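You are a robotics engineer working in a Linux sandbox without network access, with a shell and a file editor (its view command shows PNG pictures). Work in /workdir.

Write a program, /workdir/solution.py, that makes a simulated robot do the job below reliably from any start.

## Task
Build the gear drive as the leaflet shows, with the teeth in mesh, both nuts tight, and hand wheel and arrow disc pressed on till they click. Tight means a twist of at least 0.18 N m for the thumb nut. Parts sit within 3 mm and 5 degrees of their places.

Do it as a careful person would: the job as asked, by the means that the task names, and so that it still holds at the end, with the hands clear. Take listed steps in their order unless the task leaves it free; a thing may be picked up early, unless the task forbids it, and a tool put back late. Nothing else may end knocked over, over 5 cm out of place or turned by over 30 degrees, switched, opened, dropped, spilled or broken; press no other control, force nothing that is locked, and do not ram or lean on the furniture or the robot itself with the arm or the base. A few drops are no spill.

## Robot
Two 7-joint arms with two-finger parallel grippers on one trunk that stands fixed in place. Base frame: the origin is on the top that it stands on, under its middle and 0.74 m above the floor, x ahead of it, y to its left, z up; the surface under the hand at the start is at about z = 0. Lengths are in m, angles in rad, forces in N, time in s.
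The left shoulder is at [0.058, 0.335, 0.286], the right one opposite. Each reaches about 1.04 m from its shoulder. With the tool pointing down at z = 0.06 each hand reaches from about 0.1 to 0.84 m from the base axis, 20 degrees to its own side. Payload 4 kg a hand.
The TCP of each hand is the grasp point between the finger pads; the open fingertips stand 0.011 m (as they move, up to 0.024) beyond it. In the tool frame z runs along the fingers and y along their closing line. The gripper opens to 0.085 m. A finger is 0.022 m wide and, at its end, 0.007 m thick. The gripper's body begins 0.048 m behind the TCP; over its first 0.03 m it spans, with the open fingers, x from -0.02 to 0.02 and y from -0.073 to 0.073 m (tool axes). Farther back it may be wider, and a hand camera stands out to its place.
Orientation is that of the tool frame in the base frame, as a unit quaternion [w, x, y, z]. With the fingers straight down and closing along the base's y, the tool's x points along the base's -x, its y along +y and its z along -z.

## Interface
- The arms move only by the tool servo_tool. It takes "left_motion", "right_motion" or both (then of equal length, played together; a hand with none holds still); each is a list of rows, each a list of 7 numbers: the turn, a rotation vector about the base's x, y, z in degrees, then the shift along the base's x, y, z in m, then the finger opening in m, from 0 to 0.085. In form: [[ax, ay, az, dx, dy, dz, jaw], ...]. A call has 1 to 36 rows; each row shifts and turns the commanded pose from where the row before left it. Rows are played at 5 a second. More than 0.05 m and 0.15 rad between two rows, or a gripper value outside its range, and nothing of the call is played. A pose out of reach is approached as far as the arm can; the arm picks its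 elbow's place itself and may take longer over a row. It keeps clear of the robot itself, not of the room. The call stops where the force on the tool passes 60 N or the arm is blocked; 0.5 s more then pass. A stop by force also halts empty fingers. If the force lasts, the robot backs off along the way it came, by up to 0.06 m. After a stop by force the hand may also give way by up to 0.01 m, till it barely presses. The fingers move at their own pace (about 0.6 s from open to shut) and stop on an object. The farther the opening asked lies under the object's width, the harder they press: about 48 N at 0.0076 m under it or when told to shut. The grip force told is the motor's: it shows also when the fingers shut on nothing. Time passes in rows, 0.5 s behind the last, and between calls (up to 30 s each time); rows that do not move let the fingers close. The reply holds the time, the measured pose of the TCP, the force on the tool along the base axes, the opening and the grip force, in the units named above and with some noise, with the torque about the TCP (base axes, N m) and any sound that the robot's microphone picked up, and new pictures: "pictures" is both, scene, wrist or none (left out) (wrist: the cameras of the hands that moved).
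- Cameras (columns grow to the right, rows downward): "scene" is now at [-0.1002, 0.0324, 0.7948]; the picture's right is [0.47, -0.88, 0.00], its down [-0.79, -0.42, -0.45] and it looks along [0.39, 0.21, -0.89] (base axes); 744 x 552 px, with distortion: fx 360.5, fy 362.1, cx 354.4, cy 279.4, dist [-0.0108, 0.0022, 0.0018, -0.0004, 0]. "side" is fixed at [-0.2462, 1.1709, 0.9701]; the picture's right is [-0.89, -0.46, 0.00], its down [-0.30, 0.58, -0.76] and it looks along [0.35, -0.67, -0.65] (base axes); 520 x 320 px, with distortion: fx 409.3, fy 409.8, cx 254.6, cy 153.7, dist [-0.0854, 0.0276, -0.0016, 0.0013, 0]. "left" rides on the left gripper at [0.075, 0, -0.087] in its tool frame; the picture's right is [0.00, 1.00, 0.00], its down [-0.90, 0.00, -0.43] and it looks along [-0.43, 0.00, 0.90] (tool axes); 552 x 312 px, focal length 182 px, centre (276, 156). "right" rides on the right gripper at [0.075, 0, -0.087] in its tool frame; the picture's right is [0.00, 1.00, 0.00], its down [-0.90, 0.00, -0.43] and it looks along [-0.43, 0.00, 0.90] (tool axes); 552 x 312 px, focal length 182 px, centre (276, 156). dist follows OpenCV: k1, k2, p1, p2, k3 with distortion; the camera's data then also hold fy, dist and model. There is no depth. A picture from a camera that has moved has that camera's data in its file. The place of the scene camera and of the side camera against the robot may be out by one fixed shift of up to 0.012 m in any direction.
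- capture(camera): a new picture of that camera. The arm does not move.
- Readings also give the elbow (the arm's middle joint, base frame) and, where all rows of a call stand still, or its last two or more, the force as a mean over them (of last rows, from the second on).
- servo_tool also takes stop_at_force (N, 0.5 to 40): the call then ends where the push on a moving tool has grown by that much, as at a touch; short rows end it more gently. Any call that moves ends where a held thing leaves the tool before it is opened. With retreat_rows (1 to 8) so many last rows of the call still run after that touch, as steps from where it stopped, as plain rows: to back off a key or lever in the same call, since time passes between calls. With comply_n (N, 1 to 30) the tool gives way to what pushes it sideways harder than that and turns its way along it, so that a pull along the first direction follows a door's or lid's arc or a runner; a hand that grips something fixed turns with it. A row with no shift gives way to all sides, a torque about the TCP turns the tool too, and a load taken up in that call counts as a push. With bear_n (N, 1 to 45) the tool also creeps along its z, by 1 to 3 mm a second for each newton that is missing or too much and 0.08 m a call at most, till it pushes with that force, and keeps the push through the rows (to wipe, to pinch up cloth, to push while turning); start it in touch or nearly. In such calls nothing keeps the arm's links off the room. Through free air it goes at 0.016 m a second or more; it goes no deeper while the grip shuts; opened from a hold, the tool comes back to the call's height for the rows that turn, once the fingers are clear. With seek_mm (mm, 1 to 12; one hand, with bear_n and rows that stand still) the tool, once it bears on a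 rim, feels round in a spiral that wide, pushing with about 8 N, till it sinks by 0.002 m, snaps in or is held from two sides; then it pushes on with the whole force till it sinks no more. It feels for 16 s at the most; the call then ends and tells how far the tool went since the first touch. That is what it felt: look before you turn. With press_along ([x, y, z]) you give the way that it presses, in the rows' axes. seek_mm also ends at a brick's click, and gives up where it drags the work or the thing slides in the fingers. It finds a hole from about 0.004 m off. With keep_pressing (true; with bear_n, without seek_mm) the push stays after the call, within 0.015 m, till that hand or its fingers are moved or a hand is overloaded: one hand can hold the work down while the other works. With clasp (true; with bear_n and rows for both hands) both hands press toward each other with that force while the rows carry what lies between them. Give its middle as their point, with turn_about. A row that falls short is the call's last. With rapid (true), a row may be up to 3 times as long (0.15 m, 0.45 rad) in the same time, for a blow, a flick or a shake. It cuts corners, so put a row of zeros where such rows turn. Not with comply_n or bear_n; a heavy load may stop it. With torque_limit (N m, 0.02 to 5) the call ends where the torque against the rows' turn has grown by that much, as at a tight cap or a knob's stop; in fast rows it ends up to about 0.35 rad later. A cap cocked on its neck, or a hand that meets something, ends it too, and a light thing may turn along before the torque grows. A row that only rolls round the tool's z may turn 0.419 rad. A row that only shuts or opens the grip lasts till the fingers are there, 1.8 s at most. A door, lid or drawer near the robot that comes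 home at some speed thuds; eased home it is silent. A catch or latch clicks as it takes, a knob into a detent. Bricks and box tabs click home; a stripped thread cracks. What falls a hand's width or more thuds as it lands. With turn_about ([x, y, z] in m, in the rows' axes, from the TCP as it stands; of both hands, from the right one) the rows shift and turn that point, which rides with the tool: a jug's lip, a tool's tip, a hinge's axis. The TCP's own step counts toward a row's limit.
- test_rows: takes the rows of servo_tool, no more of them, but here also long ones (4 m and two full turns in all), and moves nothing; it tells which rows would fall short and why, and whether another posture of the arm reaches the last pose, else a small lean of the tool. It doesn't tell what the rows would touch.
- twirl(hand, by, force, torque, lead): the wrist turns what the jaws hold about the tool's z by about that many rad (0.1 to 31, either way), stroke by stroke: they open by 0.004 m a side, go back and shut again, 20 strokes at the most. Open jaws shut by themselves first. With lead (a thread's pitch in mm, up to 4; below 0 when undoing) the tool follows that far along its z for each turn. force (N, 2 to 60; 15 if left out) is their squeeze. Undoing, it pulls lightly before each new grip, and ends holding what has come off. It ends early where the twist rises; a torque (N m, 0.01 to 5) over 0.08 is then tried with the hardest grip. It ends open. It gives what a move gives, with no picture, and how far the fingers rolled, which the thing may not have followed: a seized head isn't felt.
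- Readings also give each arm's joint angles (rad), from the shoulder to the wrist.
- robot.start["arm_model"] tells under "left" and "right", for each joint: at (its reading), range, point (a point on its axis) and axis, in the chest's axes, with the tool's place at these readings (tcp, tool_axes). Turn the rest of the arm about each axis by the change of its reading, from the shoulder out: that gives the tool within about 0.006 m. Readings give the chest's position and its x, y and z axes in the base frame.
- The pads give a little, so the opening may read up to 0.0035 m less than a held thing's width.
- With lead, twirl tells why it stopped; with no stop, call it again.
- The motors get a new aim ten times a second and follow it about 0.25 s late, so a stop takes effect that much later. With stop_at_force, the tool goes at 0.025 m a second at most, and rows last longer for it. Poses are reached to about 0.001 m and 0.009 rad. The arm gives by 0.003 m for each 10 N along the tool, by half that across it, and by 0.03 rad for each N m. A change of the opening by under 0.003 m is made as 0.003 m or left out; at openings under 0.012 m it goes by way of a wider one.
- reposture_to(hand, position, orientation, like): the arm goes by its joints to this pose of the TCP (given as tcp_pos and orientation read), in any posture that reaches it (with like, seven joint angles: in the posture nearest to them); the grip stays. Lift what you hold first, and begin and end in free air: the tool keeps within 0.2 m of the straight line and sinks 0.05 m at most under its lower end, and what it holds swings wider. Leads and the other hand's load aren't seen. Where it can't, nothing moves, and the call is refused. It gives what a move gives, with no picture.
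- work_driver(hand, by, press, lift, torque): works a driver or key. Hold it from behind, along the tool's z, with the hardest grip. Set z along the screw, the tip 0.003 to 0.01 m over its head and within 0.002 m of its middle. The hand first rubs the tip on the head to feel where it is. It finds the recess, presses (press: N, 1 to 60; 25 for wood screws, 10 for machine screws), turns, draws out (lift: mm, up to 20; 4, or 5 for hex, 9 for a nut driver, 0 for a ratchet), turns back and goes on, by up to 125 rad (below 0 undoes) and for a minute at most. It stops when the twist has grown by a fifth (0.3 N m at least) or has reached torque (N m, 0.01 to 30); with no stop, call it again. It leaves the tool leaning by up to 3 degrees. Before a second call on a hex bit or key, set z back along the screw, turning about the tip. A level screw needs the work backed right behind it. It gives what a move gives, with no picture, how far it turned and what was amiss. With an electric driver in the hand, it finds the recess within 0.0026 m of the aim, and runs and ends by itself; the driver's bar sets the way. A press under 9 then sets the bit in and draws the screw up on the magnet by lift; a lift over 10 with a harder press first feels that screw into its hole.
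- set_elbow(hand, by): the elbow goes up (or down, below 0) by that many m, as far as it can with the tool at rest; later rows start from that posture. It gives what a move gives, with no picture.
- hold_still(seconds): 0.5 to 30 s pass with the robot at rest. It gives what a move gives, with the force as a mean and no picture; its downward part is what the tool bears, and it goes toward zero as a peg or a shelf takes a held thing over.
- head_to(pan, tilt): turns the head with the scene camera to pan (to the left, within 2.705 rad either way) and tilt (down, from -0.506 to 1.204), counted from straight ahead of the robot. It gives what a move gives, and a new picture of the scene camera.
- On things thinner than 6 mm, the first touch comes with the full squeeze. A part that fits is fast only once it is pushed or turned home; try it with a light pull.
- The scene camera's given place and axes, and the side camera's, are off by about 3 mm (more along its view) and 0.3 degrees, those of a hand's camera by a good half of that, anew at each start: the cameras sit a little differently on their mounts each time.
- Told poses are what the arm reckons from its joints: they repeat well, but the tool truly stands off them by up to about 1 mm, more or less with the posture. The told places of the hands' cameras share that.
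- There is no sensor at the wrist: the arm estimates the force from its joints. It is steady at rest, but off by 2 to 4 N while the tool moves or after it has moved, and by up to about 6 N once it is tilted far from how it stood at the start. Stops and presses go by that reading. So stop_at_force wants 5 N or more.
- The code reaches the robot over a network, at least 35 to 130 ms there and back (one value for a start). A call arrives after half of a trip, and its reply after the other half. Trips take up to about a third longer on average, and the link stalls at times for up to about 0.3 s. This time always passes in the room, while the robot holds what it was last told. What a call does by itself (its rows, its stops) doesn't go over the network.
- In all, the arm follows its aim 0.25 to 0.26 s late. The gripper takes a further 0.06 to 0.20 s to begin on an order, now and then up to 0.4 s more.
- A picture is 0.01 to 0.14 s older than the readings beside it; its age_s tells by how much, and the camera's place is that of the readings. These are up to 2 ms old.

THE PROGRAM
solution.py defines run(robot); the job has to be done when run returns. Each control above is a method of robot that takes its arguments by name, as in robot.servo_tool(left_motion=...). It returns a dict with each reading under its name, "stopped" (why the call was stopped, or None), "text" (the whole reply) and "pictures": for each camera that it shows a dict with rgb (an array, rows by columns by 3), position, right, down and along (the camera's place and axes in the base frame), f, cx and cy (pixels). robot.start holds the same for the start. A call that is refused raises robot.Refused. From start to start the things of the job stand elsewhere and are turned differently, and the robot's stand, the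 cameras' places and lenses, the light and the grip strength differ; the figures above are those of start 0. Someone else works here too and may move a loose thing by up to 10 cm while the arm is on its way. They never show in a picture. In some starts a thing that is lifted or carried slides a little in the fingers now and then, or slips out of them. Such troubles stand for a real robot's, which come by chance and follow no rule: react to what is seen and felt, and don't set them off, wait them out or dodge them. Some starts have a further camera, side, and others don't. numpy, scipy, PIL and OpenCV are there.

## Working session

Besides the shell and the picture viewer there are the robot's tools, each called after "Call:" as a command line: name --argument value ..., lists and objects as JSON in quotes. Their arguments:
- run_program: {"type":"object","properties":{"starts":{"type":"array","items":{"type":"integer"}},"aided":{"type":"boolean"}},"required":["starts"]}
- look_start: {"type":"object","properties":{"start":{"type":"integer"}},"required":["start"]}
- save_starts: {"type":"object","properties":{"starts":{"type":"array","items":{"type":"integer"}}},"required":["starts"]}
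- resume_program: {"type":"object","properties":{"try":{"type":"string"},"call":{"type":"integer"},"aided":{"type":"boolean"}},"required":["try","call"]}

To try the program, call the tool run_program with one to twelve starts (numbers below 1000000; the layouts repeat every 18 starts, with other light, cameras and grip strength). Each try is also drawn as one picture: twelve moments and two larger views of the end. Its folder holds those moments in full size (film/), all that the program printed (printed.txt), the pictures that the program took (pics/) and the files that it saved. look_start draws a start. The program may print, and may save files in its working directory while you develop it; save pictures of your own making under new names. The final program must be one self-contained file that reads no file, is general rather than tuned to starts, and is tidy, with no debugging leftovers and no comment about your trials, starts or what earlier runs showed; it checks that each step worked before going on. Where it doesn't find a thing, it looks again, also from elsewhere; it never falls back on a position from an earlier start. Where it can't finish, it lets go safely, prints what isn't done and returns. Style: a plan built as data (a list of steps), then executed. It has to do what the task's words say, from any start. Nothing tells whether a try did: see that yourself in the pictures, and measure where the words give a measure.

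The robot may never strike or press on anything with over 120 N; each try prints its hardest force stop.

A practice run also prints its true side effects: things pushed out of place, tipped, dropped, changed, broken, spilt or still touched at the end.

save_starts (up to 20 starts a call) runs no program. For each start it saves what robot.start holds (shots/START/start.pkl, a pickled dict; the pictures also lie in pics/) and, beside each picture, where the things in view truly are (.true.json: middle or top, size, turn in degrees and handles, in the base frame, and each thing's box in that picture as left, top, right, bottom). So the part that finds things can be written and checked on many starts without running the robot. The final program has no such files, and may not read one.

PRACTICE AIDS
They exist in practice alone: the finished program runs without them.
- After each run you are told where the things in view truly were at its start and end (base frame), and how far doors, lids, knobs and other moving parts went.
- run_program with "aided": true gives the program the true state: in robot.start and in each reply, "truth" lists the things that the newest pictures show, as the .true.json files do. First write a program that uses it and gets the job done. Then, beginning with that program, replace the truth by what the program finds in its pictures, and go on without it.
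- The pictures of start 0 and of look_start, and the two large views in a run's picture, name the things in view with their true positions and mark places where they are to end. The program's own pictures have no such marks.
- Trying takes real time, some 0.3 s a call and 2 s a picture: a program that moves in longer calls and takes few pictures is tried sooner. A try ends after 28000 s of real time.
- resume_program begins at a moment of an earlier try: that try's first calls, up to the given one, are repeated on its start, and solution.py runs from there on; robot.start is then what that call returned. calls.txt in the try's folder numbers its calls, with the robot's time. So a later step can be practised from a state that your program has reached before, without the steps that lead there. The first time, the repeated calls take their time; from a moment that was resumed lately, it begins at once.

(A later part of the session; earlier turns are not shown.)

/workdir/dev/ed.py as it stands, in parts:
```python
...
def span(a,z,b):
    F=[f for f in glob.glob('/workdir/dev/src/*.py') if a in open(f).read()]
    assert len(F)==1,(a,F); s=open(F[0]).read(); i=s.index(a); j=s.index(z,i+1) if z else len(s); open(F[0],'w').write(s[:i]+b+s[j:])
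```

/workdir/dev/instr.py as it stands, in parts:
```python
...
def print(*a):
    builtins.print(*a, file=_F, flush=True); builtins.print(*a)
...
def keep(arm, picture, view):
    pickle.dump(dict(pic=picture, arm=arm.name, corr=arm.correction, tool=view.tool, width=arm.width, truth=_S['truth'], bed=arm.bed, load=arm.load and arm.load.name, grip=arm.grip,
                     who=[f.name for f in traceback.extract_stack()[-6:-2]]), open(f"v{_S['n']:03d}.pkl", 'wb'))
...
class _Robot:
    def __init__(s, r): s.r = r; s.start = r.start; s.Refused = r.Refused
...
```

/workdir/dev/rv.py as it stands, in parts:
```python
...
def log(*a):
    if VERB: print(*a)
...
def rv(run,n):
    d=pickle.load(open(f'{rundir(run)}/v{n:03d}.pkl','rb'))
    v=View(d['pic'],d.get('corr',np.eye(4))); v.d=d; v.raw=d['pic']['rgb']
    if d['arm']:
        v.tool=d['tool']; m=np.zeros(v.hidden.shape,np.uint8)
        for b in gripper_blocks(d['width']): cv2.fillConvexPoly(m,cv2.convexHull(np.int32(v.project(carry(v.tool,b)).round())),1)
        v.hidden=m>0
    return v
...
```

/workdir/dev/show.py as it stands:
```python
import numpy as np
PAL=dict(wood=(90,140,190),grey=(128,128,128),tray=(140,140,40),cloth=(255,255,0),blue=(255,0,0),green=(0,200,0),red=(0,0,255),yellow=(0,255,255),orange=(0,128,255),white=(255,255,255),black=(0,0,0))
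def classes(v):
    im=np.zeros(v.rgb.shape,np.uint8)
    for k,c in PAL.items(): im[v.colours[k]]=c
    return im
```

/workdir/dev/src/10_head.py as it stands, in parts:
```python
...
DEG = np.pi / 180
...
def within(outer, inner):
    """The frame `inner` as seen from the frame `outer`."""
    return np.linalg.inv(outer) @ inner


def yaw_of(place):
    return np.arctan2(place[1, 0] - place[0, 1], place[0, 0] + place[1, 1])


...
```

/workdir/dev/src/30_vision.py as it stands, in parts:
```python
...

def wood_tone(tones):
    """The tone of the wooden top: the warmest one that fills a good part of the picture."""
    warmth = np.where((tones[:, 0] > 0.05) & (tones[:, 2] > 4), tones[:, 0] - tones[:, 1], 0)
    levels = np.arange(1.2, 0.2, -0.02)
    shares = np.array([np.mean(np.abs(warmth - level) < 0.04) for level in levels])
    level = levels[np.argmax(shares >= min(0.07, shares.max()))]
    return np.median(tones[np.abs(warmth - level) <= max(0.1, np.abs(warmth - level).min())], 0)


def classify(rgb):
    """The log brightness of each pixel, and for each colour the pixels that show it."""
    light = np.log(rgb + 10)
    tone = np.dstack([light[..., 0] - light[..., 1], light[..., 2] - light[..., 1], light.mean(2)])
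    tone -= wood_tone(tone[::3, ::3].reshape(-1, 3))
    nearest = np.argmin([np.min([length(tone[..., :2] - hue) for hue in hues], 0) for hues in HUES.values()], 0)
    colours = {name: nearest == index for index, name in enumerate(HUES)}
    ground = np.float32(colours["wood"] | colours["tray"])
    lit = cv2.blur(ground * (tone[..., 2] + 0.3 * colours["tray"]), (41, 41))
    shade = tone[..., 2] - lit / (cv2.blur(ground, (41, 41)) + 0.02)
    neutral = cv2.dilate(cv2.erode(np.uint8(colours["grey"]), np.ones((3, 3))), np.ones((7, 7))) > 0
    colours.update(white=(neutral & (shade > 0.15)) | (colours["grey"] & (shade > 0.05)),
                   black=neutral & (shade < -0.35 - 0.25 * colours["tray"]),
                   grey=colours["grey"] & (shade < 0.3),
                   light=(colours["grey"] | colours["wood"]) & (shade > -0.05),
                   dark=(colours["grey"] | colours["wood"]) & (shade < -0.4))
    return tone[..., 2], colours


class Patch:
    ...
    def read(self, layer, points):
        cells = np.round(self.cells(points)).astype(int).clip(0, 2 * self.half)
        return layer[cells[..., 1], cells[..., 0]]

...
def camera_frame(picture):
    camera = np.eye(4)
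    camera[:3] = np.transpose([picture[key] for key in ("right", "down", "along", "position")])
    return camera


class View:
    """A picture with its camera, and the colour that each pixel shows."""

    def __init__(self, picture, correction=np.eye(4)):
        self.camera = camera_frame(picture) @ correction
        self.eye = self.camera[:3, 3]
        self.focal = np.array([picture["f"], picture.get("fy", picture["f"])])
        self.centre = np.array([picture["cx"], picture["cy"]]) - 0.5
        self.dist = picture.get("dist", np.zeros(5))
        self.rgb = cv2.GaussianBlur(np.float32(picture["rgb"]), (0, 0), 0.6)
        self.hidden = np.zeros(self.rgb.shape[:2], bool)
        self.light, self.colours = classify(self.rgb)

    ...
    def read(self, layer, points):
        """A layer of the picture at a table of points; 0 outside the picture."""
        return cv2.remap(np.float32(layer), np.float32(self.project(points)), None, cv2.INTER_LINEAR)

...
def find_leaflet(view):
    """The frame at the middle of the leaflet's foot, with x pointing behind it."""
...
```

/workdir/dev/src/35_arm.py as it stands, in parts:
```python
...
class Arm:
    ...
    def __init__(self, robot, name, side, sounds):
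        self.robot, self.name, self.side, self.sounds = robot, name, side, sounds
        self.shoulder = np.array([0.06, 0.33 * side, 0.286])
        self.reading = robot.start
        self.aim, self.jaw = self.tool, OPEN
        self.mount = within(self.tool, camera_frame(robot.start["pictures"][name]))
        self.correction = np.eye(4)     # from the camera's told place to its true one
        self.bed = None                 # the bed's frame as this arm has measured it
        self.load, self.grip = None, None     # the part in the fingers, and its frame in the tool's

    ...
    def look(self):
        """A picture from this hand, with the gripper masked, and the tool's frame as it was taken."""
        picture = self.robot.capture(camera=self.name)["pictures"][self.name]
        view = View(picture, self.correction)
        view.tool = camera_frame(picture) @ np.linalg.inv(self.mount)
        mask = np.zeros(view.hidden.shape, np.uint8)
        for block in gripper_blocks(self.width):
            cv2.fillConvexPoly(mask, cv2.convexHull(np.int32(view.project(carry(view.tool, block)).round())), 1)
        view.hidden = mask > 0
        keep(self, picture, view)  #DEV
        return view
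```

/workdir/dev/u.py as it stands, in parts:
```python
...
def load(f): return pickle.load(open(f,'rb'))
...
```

```bash
cd /workdir && grep tipped runs/022_start29/log.txt | cut -c1-170; sed -n '/BUILD/,$p' runs/022_start29/log.txt | sed -n '/mount the arrow/,$p' | head -40 | cut -c1-160
```

```text
[  200 c111 p23]    tipped {'name': 'black arrow disc', 'centre': [0.585, -0.228, 0.006], 'size': [0.042, 0.042, 0.012], 'yaw': 52.0, 'tilt': 180, 'foot_top_z': [0.0, 0.0
[  257 c141 p29]    tipped {'name': 'blue gear', 'centre': [0.514, 0.397, 0.013], 'size': [0.054, 0.054, 0.029], 'yaw': -117.0, 'tilt': 140, 'foot_top_z': [-0.015, 0.042]
[  312 c170 p35]    tipped {'name': 'orange hand wheel', 'centre': [0.1, 0.177, 0.015], 'size': [0.048, 0.048, 0.03], 'yaw': -43.0, 'tilt': 0, 'foot_top_z': [0.0, 0.03]}
[  374 c202 p41]    tipped {'name': 'red pinion', 'centre': [0.179, -0.055, 0.012], 'size': [0.034, 0.034, 0.049], 'yaw': -10.0, 'tilt': 108, 'foot_top_z': [-0.017, 0.04]
[ 1584 c734 p125] == mount the arrow disc at +60 mm
[ 1584 c734 p125]    hits 0.6 [(0.94, 594, -231), (0.94, 594, -231), (0.93, 596, -233), (0.92, 586, -229), (0.92, 596, -233)]
[ 1621 c736 p125]    unwinding left [-0.391, 0.333, 1.133, 1.677, -0.312, 1.333, 0.358]
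[ 1630 c739 p125]    at right [ 526.9 -230.3  152.2] [180.   0.] cost 0.32 room 0.035
[ 1630 c740 p126]    near []
[ 1630 c740 p126]    hits 0.6 [(0.94, 594, -231), (0.94, 594, -231), (0.93, 596, -233), (0.92, 586, -229), (0.92, 596, -233)]
[ 1664 c745 p129]    leaflet [ 495. -103.] 2.2918311805232956
[ 1664 c745 p129]    hits 0.55 [(0.46, -71, -408), (0.33, -60, 22), (0.33, 716, 326), (0.32, 292, 7), (0.32, 292, 7)]
[ 1697 c747 p129]    at left [130.1 490.3 272.5] [252.   0.] cost 0.14 room 0.035
[ 1697 c748 p130]    hits 0.6 [(0.46, -71, -408), (0.33, -60, 22), (0.33, 716, 326), (0.32, 292, 7), (0.32, 292, 7)]
[ 1712 c750 p130]    at left [380.1 440.3 272.5] [252.   0.] cost 0.13 room 0.035
[ 1712 c751 p131]    hits 0.6 [(0.46, -71, -408), (0.33, -60, 22), (0.33, 716, 326), (0.32, 292, 7), (0.32, 292, 7)]
[ 1726 c753 p131]    at left [360.1  90.3 272.5] [252.   0.] cost 0.13 room 0.035
[ 1726 c754 p132]    hits 0.6 [(0.46, -71, -408), (0.44, 53, 20), (0.43, 45, 18), (0.43, 45, 18), (0.33, -60, 22)]
[ 1740 c756 p132]    at left [130.1  90.3 272.5] [252.   0.] cost 0.13 room 0.035
[ 1740 c757 p133]    hits 0.6 [(0.46, -71, -408), (0.44, 53, 20), (0.43, 45, 18), (0.43, 45, 18), (0.33, -60, 22)]
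[ 1760 c761 p133]    at right [ 131.4 -489.9  272.5] [108.   0.] cost 0.14 room 0.035
[ 1760 c762 p134]    hits 0.6 [(0.46, -71, -408), (0.44, 53, 20), (0.43, 45, 18), (0.43, 45, 18), (0.33, -60, 22)]
[ 1773 c764 p134]    at right [ 381.4 -439.9  272.5] [108.   0.] cost 0.13 room 0.035
[ 1773 c765 p135]    hits 0.6 [(0.91, 589, -325), (0.91, 589, -325), (0.91, 577, -339), (0.46, -71, -408), (0.44, 53, 20)]
[ 1788 c767 p135]    at right [ 528.  -297.1  152.2] [155.5   0. ] cost 1.66 room 0.024
[ 1788 c768 p136]    near [(0.8, 591, -324, 2), (0.79, 591, -324, 2), (0.79, 591, -324, 14), (0.78, 591, -324, 2), (0.65, 586, -331, 23)]
[ 1796 c770 p136]    at right [ 592.3 -362.4  120. ] [90. 20.] cost 3.36 room 0.018
[ 1796 c771 p137]    attitude 1 likeness 0.82 share 0.77 low -0.5
[ 1796 c771 p137]    attitude 90 likeness 0.52 share 0.23 low -5.6
[ 1796 c771 p137]    attitude 179 likeness 0.82 share 0.86 low -0.8
[ 1796 c771 p137]    another way
[ 1802 c774 p137]    at right [ 530.2 -295.5  149. ] [155.5   0. ] cost 2.32 room 0.021
[ 1802 c775 p138]    near [(0.78, 591, -324, 2), (0.78, 591, -323, 2), (0.77, 591, -325, 14), (0.76, 592, -325, 2), (0.65, 586, -330, 23)]
[ 1809 c777 p138]    at right [ 592.3 -362.3  120. ] [90. 20.] cost 3.37 room 0.018
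[ 1809 c778 p139]    attitude 1 likeness 0.81 share 0.76 low -0.7
[ 1809 c778 p139]    attitude 92 likeness 0.53 share 0.26 low -8.1
[ 1809 c778 p139]    attitude 179 likeness 0.81 share 0.85 low -0.9
[ 1809 c778 p139]    another way
[ 1824 c784 p139]    at left [ 482.9 -274.3  120. ] [155.5 -25. ] cost 3.41 room 0.035
[ 1824 c785 p140]    near [(0.77, 586, -331, 23)]
[ 1830 c787 p140]    at left [ 487.5 -298.   120. ] [162. -25.] cost 5.22 room 0.035
[ 1830 c788 p141]    attitude 0 likeness 0.58 share 0.21 low -6.3
[ 1830 c788 p141]    attitude 91 likeness 0.75 share 0.28 low -9.8
[ 1830 c788 p141]    attitude 180 likeness 0.57 share 0.17 low -6.1
```

```bash
cd /workdir && grep leaflet runs/022_start45/log.txt; cat > tmp/a.py <<'E'
exec(open('dev/rv.py').read())
from show import classes
ims=[]
for n in (1,52,76,84):
    v=rv('022_start45',n); print(n,v.d['arm'],v.raw.shape)
    light=np.log(v.rgb+10); tone=np.dstack([light[...,0]-light[...,1],light[...,2]-light[...,1],light.mean(2)]); print(wood_tone(tone[::3,::3].reshape(-1,3)))
    ims.append(np.hstack([v.raw[...,::-1],classes(v)]))
cv2.imwrite('tmp/a.png',np.vstack([ims[0],ims[2]]))
E
python tmp/a.py
```

```text
[    0 c0 p0]    leaflet [606. 706.] -44.97718691776962
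[   23 c26 p3]    leaflet [505.5 164. ] 43.54479242994256
[  188 c113 p27]    leaflet [ 198. -216.] -64.45775195221762
[  371 c213 p54]    leaflet [150. 422.] 4.297183463481177
[  568 c297 p78]    leaflet [ 154.5 -445. ] 44.69070802020421
[  624 c319 p86]    leaflet [324. 525.] 47.841975893423744
[ 1512 c659 p162]    leaflet [ 162. -445.] 40.680003454288446
[ 1798 c771 p190]    leaflet [153. 441.] -2.8647889756541196
1 None (552, 744, 3)
[0.74 0.02 4.57]
52 None (552, 744, 3)
[ 0.31 -0.32  4.68]
76 None (552, 744, 3)
[ 0.2  -0.47  4.69]
84 None (552, 744, 3)
[ 0.19 -0.4   4.73]
```

View /workdir/tmp/a.png

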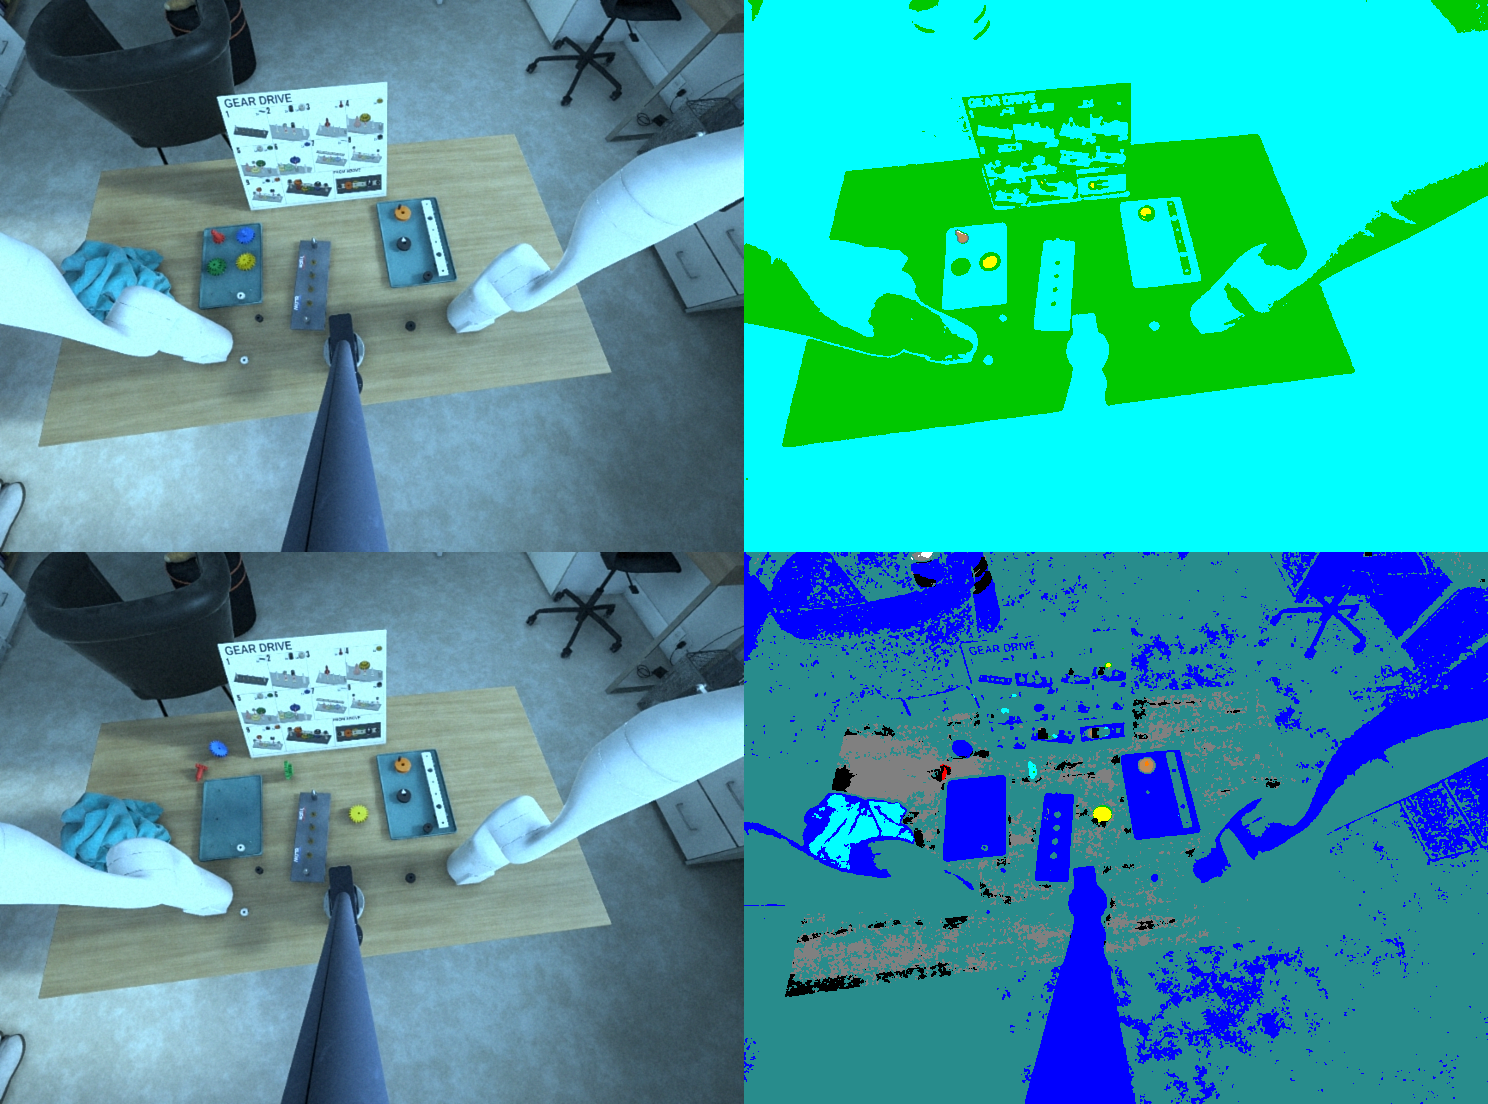

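Call:
save_starts --starts '[160,161,162,163,164,165,166,167,168,169,170,171,172,173,174,175,176,177,178,45]'

```text
shots/160: start.pkl, pics/000_scene.true.json, pics/000_right.true.json, pics/000_left.true.json, pics/000_side.true.json
shots/161: start.pkl, pics/000_scene.true.json, pics/000_right.true.json, pics/000_left.true.json, pics/000_side.true.json
shots/162: start.pkl, pics/000_scene.true.json, pics/000_right.true.json, pics/000_left.true.json, pics/000_side.true.json
shots/163: start.pkl, pics/000_scene.true.json, pics/000_right.true.json, pics/000_left.true.json, pics/000_side.true.json
shots/164: start.pkl, pics/000_scene.true.json, pics/000_right.true.json, pics/000_left.true.json, pics/000_side.true.json
shots/165: start.pkl, pics/000_scene.true.json, pics/000_right.true.json, pics/000_left.true.json, pics/000_side.true.json
shots/166: start.pkl, pics/000_scene.true.json, pics/000_right.true.json, pics/000_left.true.json, pics/000_side.true.json
shots/167: start.pkl, pics/000_scene.true.json, pics/000_right.true.json, pics/000_left.true.json, pics/000_side.true.json
shots/168: start.pkl, pics/000_scene.true.json, pics/000_right.true.json, pics/000_left.true.json, pics/000_side.true.json
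shots/169: start.pkl, pics/000_scene.true.json, pics/000_right.true.json, pics/000_left.true.json, pics/000_side.true.json
shots/170: start.pkl, pics/000_scene.true.json, pics/000_right.true.json, pics/000_left.true.json, pics/000_side.true.json
shots/171: start.pkl, pics/000_scene.true.json, pics/000_right.true.json, pics/000_left.true.json, pics/000_side.true.json
shots/172: start.pkl, pics/000_scene.true.json, pics/000_right.true.json, pics/000_left.true.json, pics/000_side.true.json
shots/173: start.pkl, pics/000_scene.true.json, pics/000_right.true.json, pics/000_left.true.json, pics/000_side.true.json
shots/174: start.pkl, pics/000_scene.true.json, pics/000_right.true.json, pics/000_left.true.json, pics/000_side.true.json
shots/175: start.pkl, pics/000_scene.true.json, pics/000_right.true.json, pics/000_left.true.json, pics/000_side.true.json
shots/176: start.pkl, pics/000_scene.true.json, pics/000_right.true.json, pics/000_left.true.json, pics/000_side.true.json
shots/177: start.pkl, pics/000_scene.true.json, pics/000_right.true.json, pics/000_left.true.json, pics/000_side.true.json
shots/178: start.pkl, pics/000_scene.true.json, pics/000_right.true.json, pics/000_left.true.json, pics/000_side.true.json
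shots/45: start.pkl, pics/000_scene.true.json, pics/000_right.true.json, pics/000_left.true.json, pics/000_side.true.json
```

```bash
cd /workdir && ls tmp/*.py; grep -l "shots/" tmp/*.py; df -h /workdir | tail -1
```

```text
tmp/a.py
tmp/b.py
tmp/c.py
tmp/c2.py
tmp/d.py
tmp/e.py
tmp/e1.py
tmp/e2.py
tmp/e3.py
tmp/f.py
tmp/g.py
tmp/h.py
tmp/k.py
tmp/p1.py
tmp/tipped.py
tmp/c.py
tmp/f.py
tmp/k.py
/dev/vda        252G  7.6G   74G  10% /
```

```bash
cd /workdir && cat tmp/k.py; echo ------; cat > tmp/w1.py <<'E'
exec(open('dev/rv.py').read())
import os,json
R=[]
for s in sorted(map(int,os.listdir('shots'))):
    st=pickle.load(open(f'shots/{s}/start.pkl','rb'))
    for cam in ('scene','left','right'):
        v=View(st['pictures'][cam])
        light=np.log(v.rgb+10); tone=np.dstack([light[...,0]-light[...,1],light[...,2]-light[...,1],light.mean(2)])
        w=wood_tone(tone[::3,::3].reshape(-1,3))
        R.append((s,cam,*w,v.colours['wood'].mean()))
for cam in ('scene','left','right'):
    A=np.array([(r[0],*r[2:]) for r in R if r[1]==cam])
    print(cam); print(np.percentile(A[:,1:],[0,2,10,50,90,98,100],axis=0))
    print(A[np.argsort(A[:,1])[:4]]); print(A[np.argsort(A[:,4])[:4]])
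E
python tmp/w1.py
```

```text
import sys; sys.path.insert(0,'dev')
from u import *
np.set_printoptions(precision=4,suppress=True)
for s in (0,1,7):
  d=load(f'shots/{s}/start.pkl')
  for h in ('left','right'):
    m=d['arm_model'][h]
    T=np.eye(4); P=[];A=[]
    for q,p,a in zip(m['at'],m['point'],m['axis']):
        P.append(T[:3,:3]@p+T[:3,3]+d['chest position']); A.append(T[:3,:3]@a)
        R=Rot.from_rotvec(-q*np.array(a)/np.linalg.norm(a)).as_matrix()
        E=np.eye(4);E[:3,:3]=R;E[:3,3]=p-R@p
        T=T@E
    if s<7: print(h);print(np.hstack([P,A]))
    print(T[:3,:3]@m['tcp']+T[:3,3]+d['chest position']); print((T[:3,:3]@np.array(m['tool_axes']).T).T.ravel())
------
scene
[[ 0.13 -0.45  4.45  0.  ]
 [ 0.14 -0.37  4.53  0.19]
 [ 0.17 -0.34  4.6   0.21]
 [ 0.21 -0.28  4.74  0.26]
 [ 0.25 -0.21  4.83  0.34]
 [ 0.27 -0.19  4.96  0.36]
 [ 0.35 -0.16  4.99  0.37]]
[[160.     0.13  -0.18   4.81   0.25]
 [111.     0.14  -0.2    4.94   0.33]
 [173.     0.14  -0.21   4.54   0.2 ]
 [  6.     0.15  -0.27   4.92   0.25]]
[[ 45.     0.26  -0.45   4.58   0.  ]
 [139.     0.2   -0.25   4.62   0.19]
 [121.     0.18  -0.26   4.77   0.19]
 [125.     0.18  -0.19   4.69   0.19]]
left
[[ 0.1  -0.38  4.5   0.25]
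 [ 0.14 -0.36  4.52  0.26]
 [ 0.16 -0.33  4.64  0.29]
 [ 0.21 -0.28  4.79  0.32]
 [ 0.25 -0.21  4.98  0.41]
 [ 0.26 -0.19  5.05  0.44]
 [ 0.31 -0.18  5.06  0.45]]
[[130.     0.1   -0.21   5.     0.32]
 [173.     0.12  -0.2    4.65   0.31]
 [127.     0.14  -0.18   4.84   0.28]
 [131.     0.14  -0.2    4.79   0.3 ]]
[[119.     0.22  -0.29   4.69   0.25]
 [  4.     0.22  -0.28   4.84   0.25]
 [135.     0.16  -0.23   4.68   0.26]
 [101.     0.22  -0.29   4.74   0.27]]
right
[[ 0.12 -0.38  4.73  0.28]
 [ 0.13 -0.35  4.77  0.29]
 [ 0.15 -0.33  4.86  0.33]
 [ 0.2  -0.28  4.98  0.38]
 [ 0.24 -0.22  5.12  0.42]
 [ 0.27 -0.19  5.22  0.43]
 [ 0.28 -0.18  5.33  0.44]]
[[100.     0.12  -0.24   5.17   0.39]
 [156.     0.12  -0.24   4.97   0.35]
 [ 10.     0.13  -0.19   5.24   0.35]
 [173.     0.13  -0.18   4.88   0.43]]
[[161.     0.19  -0.26   4.88   0.28]
 [107.     0.2   -0.26   5.21   0.29]
 [124.     0.2   -0.33   4.73   0.29]
 [123.     0.22  -0.3    4.9    0.3 ]]
```

```bash
cd /workdir && cat > tmp/a.py <<'E'
exec(open('dev/rv.py').read())
rows=[]
for s in (45,9):
    st=pickle.load(open(f'shots/{s}/start.pkl','rb'))
    rows.append(np.hstack([cv2.resize(st['pictures'][c]['rgb'][...,::-1],(w,280),interpolation=cv2.INTER_AREA) for c,w in (('scene',378),('left',496),('right',496))]))
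cv2.imwrite('tmp/a.png',np.vstack(rows))
E
python tmp/a.py; grep -l "start.pkl" tmp/*.py; cat tmp/f.py
```

```text
tmp/a.py
tmp/c.py
tmp/f.py
tmp/k.py
tmp/w1.py
exec(open('/workdir/dev/rv.py').read())
import os,sys,json
from multiprocessing import Pool
def one(s):
    out=[]
    st=pickle.load(open(f'/workdir/shots/{s}/start.pkl','rb')); v=View(st['pictures']['scene'])
    T=json.load(open(f'/workdir/shots/{s}/pics/000_scene.true.json'))['things']
    J=Job.__new__(Job); J.built={}
    b=[t for t in T if 'bed' in t['name']]
    if not b: return out
    J.bed=tframe(b[0])
    lf=[t for t in T if 'leaflet' in t['name']]
    if lf:
        L=find_leaflet(v); c=carry(L,[0.087,0,0]); out.append(('leaflet',s,length(c[:2]-lf[0]['centre'][:2]),wrap(yaw_of(L)-(lf[0]['yaw']+90)*DEG)/DEG))
    for part in (BED,SHORT,TALL,NUT,WHEEL,DISC):
        hits=sorted(J.sightings(v,part,*v.field()),key=lambda h:-h[0])
        P=[np.array(t['centre'][:2]) for t in T if part.name in t['name']]
        tr=[max([h[0] for h in hits if length(h[1][:2,3]-p)<0.03],default=0) for p in P]
        fa=[round(h[0],2) for h in hits if all(length(h[1][:2,3]-p)>=0.03 for p in P)][:3]
        out.append((part.name,s,tr,fa))
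    return out
if __name__=='__main__':
    R=[x for o in Pool(2).map(one,sorted(map(int,os.listdir('/workdir/shots')))) for x in o]
    print('leaflet',[(r[1],round(r[2],3),round(r[3])) for r in sorted([r for r in R if r[0]=='leaflet'],key=lambda r:-r[2])[:8]])
    for name in PARTS:
        X=[r for r in R if r[0]==name and r[2]]
        if not X: continue
        print(name,len(X),np.percentile([t for r in X for t in r[2]],[2,10,50]),'false',np.percentile([max(r[3],default=0) for r in X],[50,90,98]))
        print('   ',[(r[1],np.round(r[2],2).tolist()) for r in sorted(X,key=lambda r:min(r[2]))[:8]])
```

View /workdir/tmp/a.png

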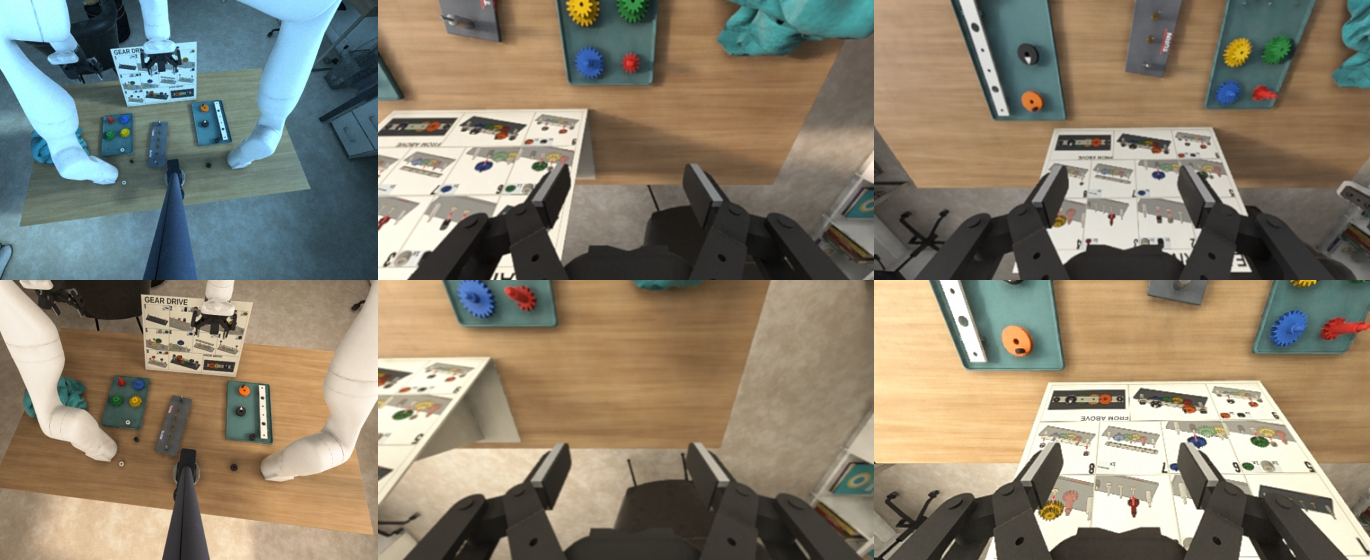

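```bash
cd /workdir && python - <<'E'
import sys; sys.path.insert(0,'dev'); from ed import *
span('def wood_tone(tones):','    nearest = np.argmin(','''def tones_of(rgb):
    """Each pixel's hue and log brightness."""
    light = np.log(rgb + 10)
    return np.dstack([light[..., 0] - light[..., 1], light[..., 2] - light[..., 1], light.mean(2)])


def wood_tone(tones, usual):
    """The tone of the wooden top: the warmest one that fills a good part of the picture.

    A close view may show little of the top, so there it must be about as warm as is usual for the camera.
    """
    tones = tones[::3, ::3][tones[::3, ::3, 2] > 4]
    if usual is not None:
        tones = tones[(tones[:, 0] > usual[0] - 0.16) & ((tones - usual) @ [1, -1, 0] > -0.3)]
    warmth, levels = tones[:, 0] - tones[:, 1], np.arange(1.3, -0.5, -0.02)
    counts = np.array([np.sum(np.abs(warmth - level) < 0.04) for level in levels])
    level = levels[np.argmax(counts >= min(0.07 * SIZE, counts.max()))]
    return np.median(tones[np.abs(warmth - level) < 0.1], 0)


def classify(tone):
    """For each colour the pixels that show it, given their tones counted from that of the top."""
''')
E
git diff 2>/dev/null | head -0; sed -n 1,45p dev/src/30_vision.py | tail -18
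```

```text
    return np.median(tones[np.abs(warmth - level) < 0.1], 0)


def classify(tone):
    """For each colour the pixels that show it, given their tones counted from that of the top."""
    nearest = np.argmin([np.min([length(tone[..., :2] - hue) for hue in hues], 0) for hues in HUES.values()], 0)
    colours = {name: nearest == index for index, name in enumerate(HUES)}
    ground = np.float32(colours["wood"] | colours["tray"])
    lit = cv2.blur(ground * (tone[..., 2] + 0.3 * colours["tray"]), (41, 41))
    shade = tone[..., 2] - lit / (cv2.blur(ground, (41, 41)) + 0.02)
    neutral = cv2.dilate(cv2.erode(np.uint8(colours["grey"]), np.ones((3, 3))), np.ones((7, 7))) > 0
    colours.update(white=(neutral & (shade > 0.15)) | (colours["grey"] & (shade > 0.05)),
                   black=neutral & (shade < -0.35 - 0.25 * colours["tray"]),
                   grey=colours["grey"] & (shade < 0.3),
                   light=(colours["grey"] | colours["wood"]) & (shade > -0.05),
                   dark=(colours["grey"] | colours["wood"]) & (shade < -0.4))
    return tone[..., 2], colours
```

```bash
cd /workdir && python - <<'E'
import sys; sys.path.insert(0,'dev'); from ed import *
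span('def tones_of(rgb):','    nearest = np.argmin(','''def wood_tone(tones, usual):
    """The tone of the top: the warmest that fills a good part of the picture, and not far colder than usual."""
    redder, bluer, _ = (tones - usual).T
    warmth = np.where((redder > -0.16) & (redder - bluer > -0.3) & (tones[:, 2] > 4), tones[:, 0] - tones[:, 1], -9)
    levels = np.arange(1.4, -0.5, -0.02)
    shares = np.array([np.mean(np.abs(warmth - level) < 0.04) for level in levels])
    level = levels[np.argmax(shares >= min(0.07, shares.max()))]
    return np.median(tones[np.abs(warmth - level) <= max(0.1, np.abs(warmth - level).min())], 0)


def classify(rgb, usual):
    """The tone of the top, the log brightness of each pixel, and for each colour the pixels that show it."""
    light = np.log(rgb + 10)
    tone = np.dstack([light[..., 0] - light[..., 1], light[..., 2] - light[..., 1], light.mean(2)])
    wood = wood_tone(tone[::3, ::3].reshape(-1, 3), usual)
    tone -= wood
''')
sub('    return tone[..., 2], colours\n','    return wood, tone[..., 2], colours\n')
sub('def __init__(self, picture, correction=np.eye(4)):','def __init__(self, picture, correction=np.eye(4), usual_wood=(-1, 1, 0)):')
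sub('self.light, self.colours = classify(self.rgb)','self.wood, self.light, self.colours = classify(self.rgb, usual_wood)')
sub('''        self.mount = within(self.tool, camera_frame(robot.start["pictures"][name]))
''','''        first = View(robot.start["pictures"][name])
        self.mount = within(self.tool, first.camera)
        self.wood = first.wood          # the tone of the top as this camera shows it
''')
sub('view = View(picture, self.correction)','view = View(picture, self.correction, self.wood)')
E
sed -i 's/corr=arm.correction,/corr=arm.correction, wood=arm.wood,/' dev/instr.py
sed -i "s/v=View(d\['pic'\],d.get('corr',np.eye(4)))/v=View(d['pic'],d.get('corr',np.eye(4)),d.get('wood',(0.21,-0.28,0) if d['arm'] else (-1,1,0)))/" dev/rv.py
python tmp/w1.py; cat > tmp/a.py <<'E'
exec(open('dev/rv.py').read())
from show import classes
ims=[]
for n in (1,25,52,76,84,160,188):
    v=rv('022_start45',n); L=find_leaflet(v); print(n,v.wood,L[:2,3],yaw_of(L)/DEG)
    ims.append(classes(v))
cv2.imwrite('tmp/a.png',np.hstack([ims[0],ims[3]]))
E
python tmp/a.py; time python tmp/f.py
```

```text
1 [-0.14 -0.08  5.02] [0.46 0.04] 0.2864788975654087
25 [-0.14 -0.08  4.97] [0.48 0.03] 0.28647889756541106
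52 [-0.14 -0.08  4.98] [0.48 0.03] 0.28647889756541106
76 [-0.14 -0.08  5.  ] [0.48 0.03] 0.28647889756541106
84 [-0.14 -0.08  5.  ] [0.48 0.03] 0.28647889756541106
160 [-0.14 -0.08  5.04] [ 0.47 -0.25] 46.6960603031621
188 [-0.14 -0.08  5.04] [ 0.49 -0.28] 53.57155384473198Traceback (most recent call last):
  File "/workdir/tmp/w1.py", line 9, in <module>
    w=wood_tone(tone[::3,::3].reshape(-1,3))
TypeError: wood_tone() missing 1 required positional argument: 'usual'
multiprocessing.pool.RemoteTraceback: 
"""
Traceback (most recent call last):
  File "/workdir/tmp/f.py", line 16, in one
    hits=sorted(J.sightings(v,part,*v.field()),key=lambda h:-h[0])
  File "<string>", line 1174, in sightings
AttributeError: 'Job' object has no attribute 'upset'
"""

The above exception was the direct cause of the following exception:

Traceback (most recent call last):
  File "/workdir/tmp/f.py", line 23, in <module>
    R=[x for o in Pool(2).map(one,sorted(map(int,os.listdir('/workdir/shots')))) for x in o]
                  ~~~~~~~~~~~^^^^^^^^^^^^^^^^^^^^^^^^^^^^^^^^^^^^^^^^^^^^^^^^^^^
AttributeError: 'Job' object has no attribute 'upset'

real	0m2.983s
user	0m4.757s
sys	0m0.693s
```

View /workdir/tmp/a.png

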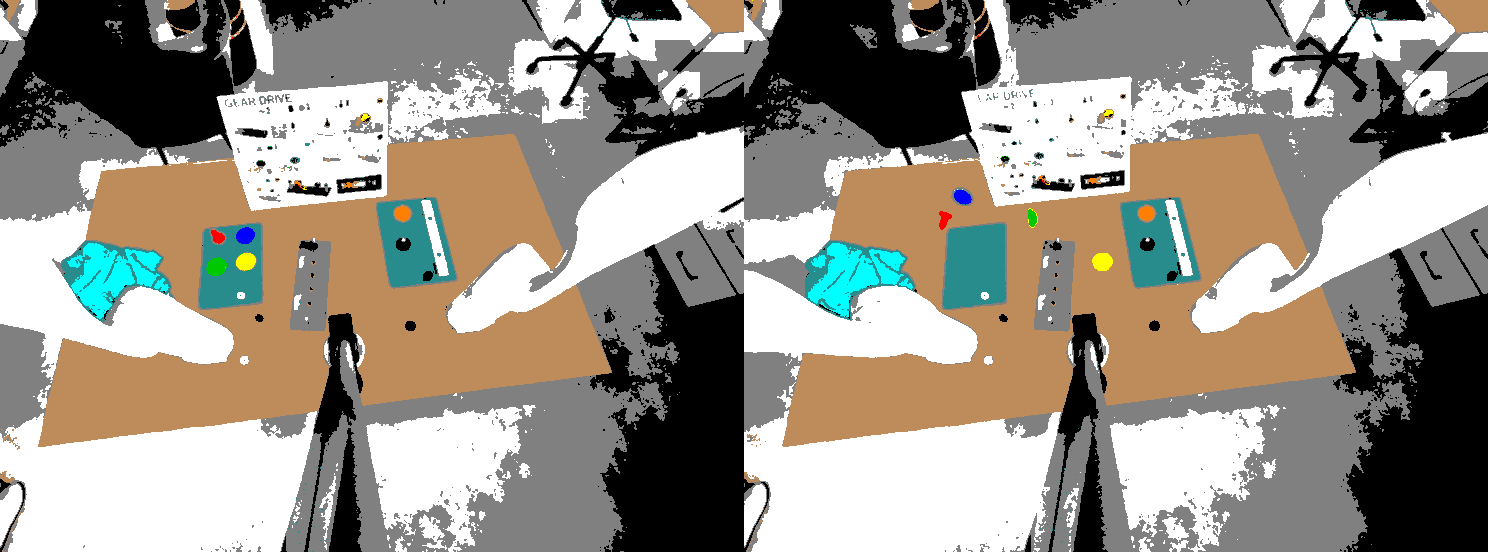

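Call:
save_starts --starts '[179,180,181,182,183,184,185,186,187,188,189,190,191,192,193,194,195,196,197,198]'

```text
shots/179: start.pkl, pics/000_scene.true.json, pics/000_right.true.json, pics/000_left.true.json, pics/000_side.true.json
shots/180: start.pkl, pics/000_scene.true.json, pics/000_right.true.json, pics/000_left.true.json, pics/000_side.true.json
shots/181: start.pkl, pics/000_scene.true.json, pics/000_right.true.json, pics/000_left.true.json, pics/000_side.true.json
shots/182: start.pkl, pics/000_scene.true.json, pics/000_right.true.json, pics/000_left.true.json, pics/000_side.true.json
shots/183: start.pkl, pics/000_scene.true.json, pics/000_right.true.json, pics/000_left.true.json, pics/000_side.true.json
shots/184: start.pkl, pics/000_scene.true.json, pics/000_right.true.json, pics/000_left.true.json, pics/000_side.true.json
shots/185: start.pkl, pics/000_scene.true.json, pics/000_right.true.json, pics/000_left.true.json, pics/000_side.true.json
shots/186: start.pkl, pics/000_scene.true.json, pics/000_right.true.json, pics/000_left.true.json, pics/000_side.true.json
shots/187: start.pkl, pics/000_scene.true.json, pics/000_right.true.json, pics/000_left.true.json, pics/000_side.true.json
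shots/188: start.pkl, pics/000_scene.true.json, pics/000_right.true.json, pics/000_left.true.json, pics/000_side.true.json
shots/189: start.pkl, pics/000_scene.true.json, pics/000_right.true.json, pics/000_left.true.json, pics/000_side.true.json
shots/190: start.pkl, pics/000_scene.true.json, pics/000_right.true.json, pics/000_left.true.json, pics/000_side.true.json
shots/191: start.pkl, pics/000_scene.true.json, pics/000_right.true.json, pics/000_left.true.json, pics/000_side.true.json
shots/192: start.pkl, pics/000_scene.true.json, pics/000_right.true.json, pics/000_left.true.json, pics/000_side.true.json
shots/193: start.pkl, pics/000_scene.true.json, pics/000_right.true.json, pics/000_left.true.json, pics/000_side.true.json
shots/194: start.pkl, pics/000_scene.true.json, pics/000_right.true.json, pics/000_left.true.json, pics/000_side.true.json
shots/195: start.pkl, pics/000_scene.true.json, pics/000_right.true.json, pics/000_left.true.json, pics/000_side.true.json
shots/196: start.pkl, pics/000_scene.true.json, pics/000_right.true.json, pics/000_left.true.json, pics/000_side.true.json
shots/197: start.pkl, pics/000_scene.true.json, pics/000_right.true.json, pics/000_left.true.json, pics/000_side.true.json
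shots/198: start.pkl, pics/000_scene.true.json, pics/000_right.true.json, pics/000_left.true.json, pics/000_side.true.json
```

Call:
save_starts --starts '[199,200,201,202,203,204,205,206,207,208,209,210,211,212,213,214,215,216,217,218]'

```text
shots/199: start.pkl, pics/000_scene.true.json, pics/000_right.true.json, pics/000_left.true.json, pics/000_side.true.json
shots/200: start.pkl, pics/000_scene.true.json, pics/000_right.true.json, pics/000_left.true.json, pics/000_side.true.json
shots/201: start.pkl, pics/000_scene.true.json, pics/000_right.true.json, pics/000_left.true.json, pics/000_side.true.json
shots/202: start.pkl, pics/000_scene.true.json, pics/000_right.true.json, pics/000_left.true.json, pics/000_side.true.json
shots/203: start.pkl, pics/000_scene.true.json, pics/000_right.true.json, pics/000_left.true.json, pics/000_side.true.json
shots/204: start.pkl, pics/000_scene.true.json, pics/000_right.true.json, pics/000_left.true.json, pics/000_side.true.json
shots/205: start.pkl, pics/000_scene.true.json, pics/000_right.true.json, pics/000_left.true.json, pics/000_side.true.json
shots/206: start.pkl, pics/000_scene.true.json, pics/000_right.true.json, pics/000_left.true.json, pics/000_side.true.json
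shots/207: start.pkl, pics/000_scene.true.json, pics/000_right.true.json, pics/000_left.true.json, pics/000_side.true.json
shots/208: start.pkl, pics/000_scene.true.json, pics/000_right.true.json, pics/000_left.true.json, pics/000_side.true.json
shots/209: start.pkl, pics/000_scene.true.json, pics/000_right.true.json, pics/000_left.true.json, pics/000_side.true.json
shots/210: start.pkl, pics/000_scene.true.json, pics/000_right.true.json, pics/000_left.true.json, pics/000_side.true.json
shots/211: start.pkl, pics/000_scene.true.json, pics/000_right.true.json, pics/000_left.true.json, pics/000_side.true.json
shots/212: start.pkl, pics/000_scene.true.json, pics/000_right.true.json, pics/000_left.true.json, pics/000_side.true.json
shots/213: start.pkl, pics/000_scene.true.json, pics/000_right.true.json, pics/000_left.true.json, pics/000_side.true.json
shots/214: start.pkl, pics/000_scene.true.json, pics/000_right.true.json, pics/000_left.true.json, pics/000_side.true.json
shots/215: start.pkl, pics/000_scene.true.json, pics/000_right.true.json, pics/000_left.true.json, pics/000_side.true.json
shots/216: start.pkl, pics/000_scene.true.json, pics/000_right.true.json, pics/000_left.true.json, pics/000_side.true.json
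shots/217: start.pkl, pics/000_scene.true.json, pics/000_right.true.json, pics/000_left.true.json, pics/000_side.true.json
shots/218: start.pkl, pics/000_scene.true.json, pics/000_right.true.json, pics/000_left.true.json, pics/000_side.true.json
```

Call:
save_starts --starts '[219,220,221,222,223,224,225,226,227,228,229,230,231,232,233,234,235,236,237,238]'

```text
shots/219: start.pkl, pics/000_scene.true.json, pics/000_right.true.json, pics/000_left.true.json, pics/000_side.true.json
shots/220: start.pkl, pics/000_scene.true.json, pics/000_right.true.json, pics/000_left.true.json, pics/000_side.true.json
shots/221: start.pkl, pics/000_scene.true.json, pics/000_right.true.json, pics/000_left.true.json, pics/000_side.true.json
shots/222: start.pkl, pics/000_scene.true.json, pics/000_right.true.json, pics/000_left.true.json, pics/000_side.true.json
shots/223: start.pkl, pics/000_scene.true.json, pics/000_right.true.json, pics/000_left.true.json, pics/000_side.true.json
shots/224: start.pkl, pics/000_scene.true.json, pics/000_right.true.json, pics/000_left.true.json, pics/000_side.true.json
shots/225: start.pkl, pics/000_scene.true.json, pics/000_right.true.json, pics/000_left.true.json, pics/000_side.true.json
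shots/226: start.pkl, pics/000_scene.true.json, pics/000_right.true.json, pics/000_left.true.json, pics/000_side.true.json
shots/227: start.pkl, pics/000_scene.true.json, pics/000_right.true.json, pics/000_left.true.json, pics/000_side.true.json
shots/228: start.pkl, pics/000_scene.true.json, pics/000_right.true.json, pics/000_left.true.json, pics/000_side.true.json
shots/229: start.pkl, pics/000_scene.true.json, pics/000_right.true.json, pics/000_left.true.json, pics/000_side.true.json
shots/230: start.pkl, pics/000_scene.true.json, pics/000_right.true.json, pics/000_left.true.json, pics/000_side.true.json
shots/231: start.pkl, pics/000_scene.true.json, pics/000_right.true.json, pics/000_left.true.json, pics/000_side.true.json
shots/232: start.pkl, pics/000_scene.true.json, pics/000_right.true.json, pics/000_left.true.json, pics/000_side.true.json
shots/233: start.pkl, pics/000_scene.true.json, pics/000_right.true.json, pics/000_left.true.json, pics/000_side.true.json
shots/234: start.pkl, pics/000_scene.true.json, pics/000_right.true.json, pics/000_left.true.json, pics/000_side.true.json
shots/235: start.pkl, pics/000_scene.true.json, pics/000_right.true.json, pics/000_left.true.json, pics/000_side.true.json
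shots/236: start.pkl, pics/000_scene.true.json, pics/000_right.true.json, pics/000_left.true.json, pics/000_side.true.json
shots/237: start.pkl, pics/000_scene.true.json, pics/000_right.true.json, pics/000_left.true.json, pics/000_side.true.json
shots/238: start.pkl, pics/000_scene.true.json, pics/000_right.true.json, pics/000_left.true.json, pics/000_side.true.json
```

Call:
save_starts --starts '[239,240,241,242,243,244,245,246,247,248,249,250,251,252,253,254,255,256,257,258]'

```text
shots/239: start.pkl, pics/000_scene.true.json, pics/000_right.true.json, pics/000_left.true.json, pics/000_side.true.json
shots/240: start.pkl, pics/000_scene.true.json, pics/000_right.true.json, pics/000_left.true.json, pics/000_side.true.json
shots/241: start.pkl, pics/000_scene.true.json, pics/000_right.true.json, pics/000_left.true.json, pics/000_side.true.json
shots/242: start.pkl, pics/000_scene.true.json, pics/000_right.true.json, pics/000_left.true.json, pics/000_side.true.json
shots/243: start.pkl, pics/000_scene.true.json, pics/000_right.true.json, pics/000_left.true.json, pics/000_side.true.json
shots/244: start.pkl, pics/000_scene.true.json, pics/000_right.true.json, pics/000_left.true.json, pics/000_side.true.json
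shots/245: start.pkl, pics/000_scene.true.json, pics/000_right.true.json, pics/000_left.true.json, pics/000_side.true.json
shots/246: start.pkl, pics/000_scene.true.json, pics/000_right.true.json, pics/000_left.true.json, pics/000_side.true.json
shots/247: start.pkl, pics/000_scene.true.json, pics/000_right.true.json, pics/000_left.true.json, pics/000_side.true.json
shots/248: start.pkl, pics/000_scene.true.json, pics/000_right.true.json, pics/000_left.true.json, pics/000_side.true.json
shots/249: start.pkl, pics/000_scene.true.json, pics/000_right.true.json, pics/000_left.true.json, pics/000_side.true.json
shots/250: start.pkl, pics/000_scene.true.json, pics/000_right.true.json, pics/000_left.true.json, pics/000_side.true.json
shots/251: start.pkl, pics/000_scene.true.json, pics/000_right.true.json, pics/000_left.true.json, pics/000_side.true.json
shots/252: start.pkl, pics/000_scene.true.json, pics/000_right.true.json, pics/000_left.true.json, pics/000_side.true.json
shots/253: start.pkl, pics/000_scene.true.json, pics/000_right.true.json, pics/000_left.true.json, pics/000_side.true.json
shots/254: start.pkl, pics/000_scene.true.json, pics/000_right.true.json, pics/000_left.true.json, pics/000_side.true.json
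shots/255: start.pkl, pics/000_scene.true.json, pics/000_right.true.json, pics/000_left.true.json, pics/000_side.true.json
shots/256: start.pkl, pics/000_scene.true.json, pics/000_right.true.json, pics/000_left.true.json, pics/000_side.true.json
shots/257: start.pkl, pics/000_scene.true.json, pics/000_right.true.json, pics/000_left.true.json, pics/000_side.true.json
shots/258: start.pkl, pics/000_scene.true.json, pics/000_right.true.json, pics/000_left.true.json, pics/000_side.true.json
```

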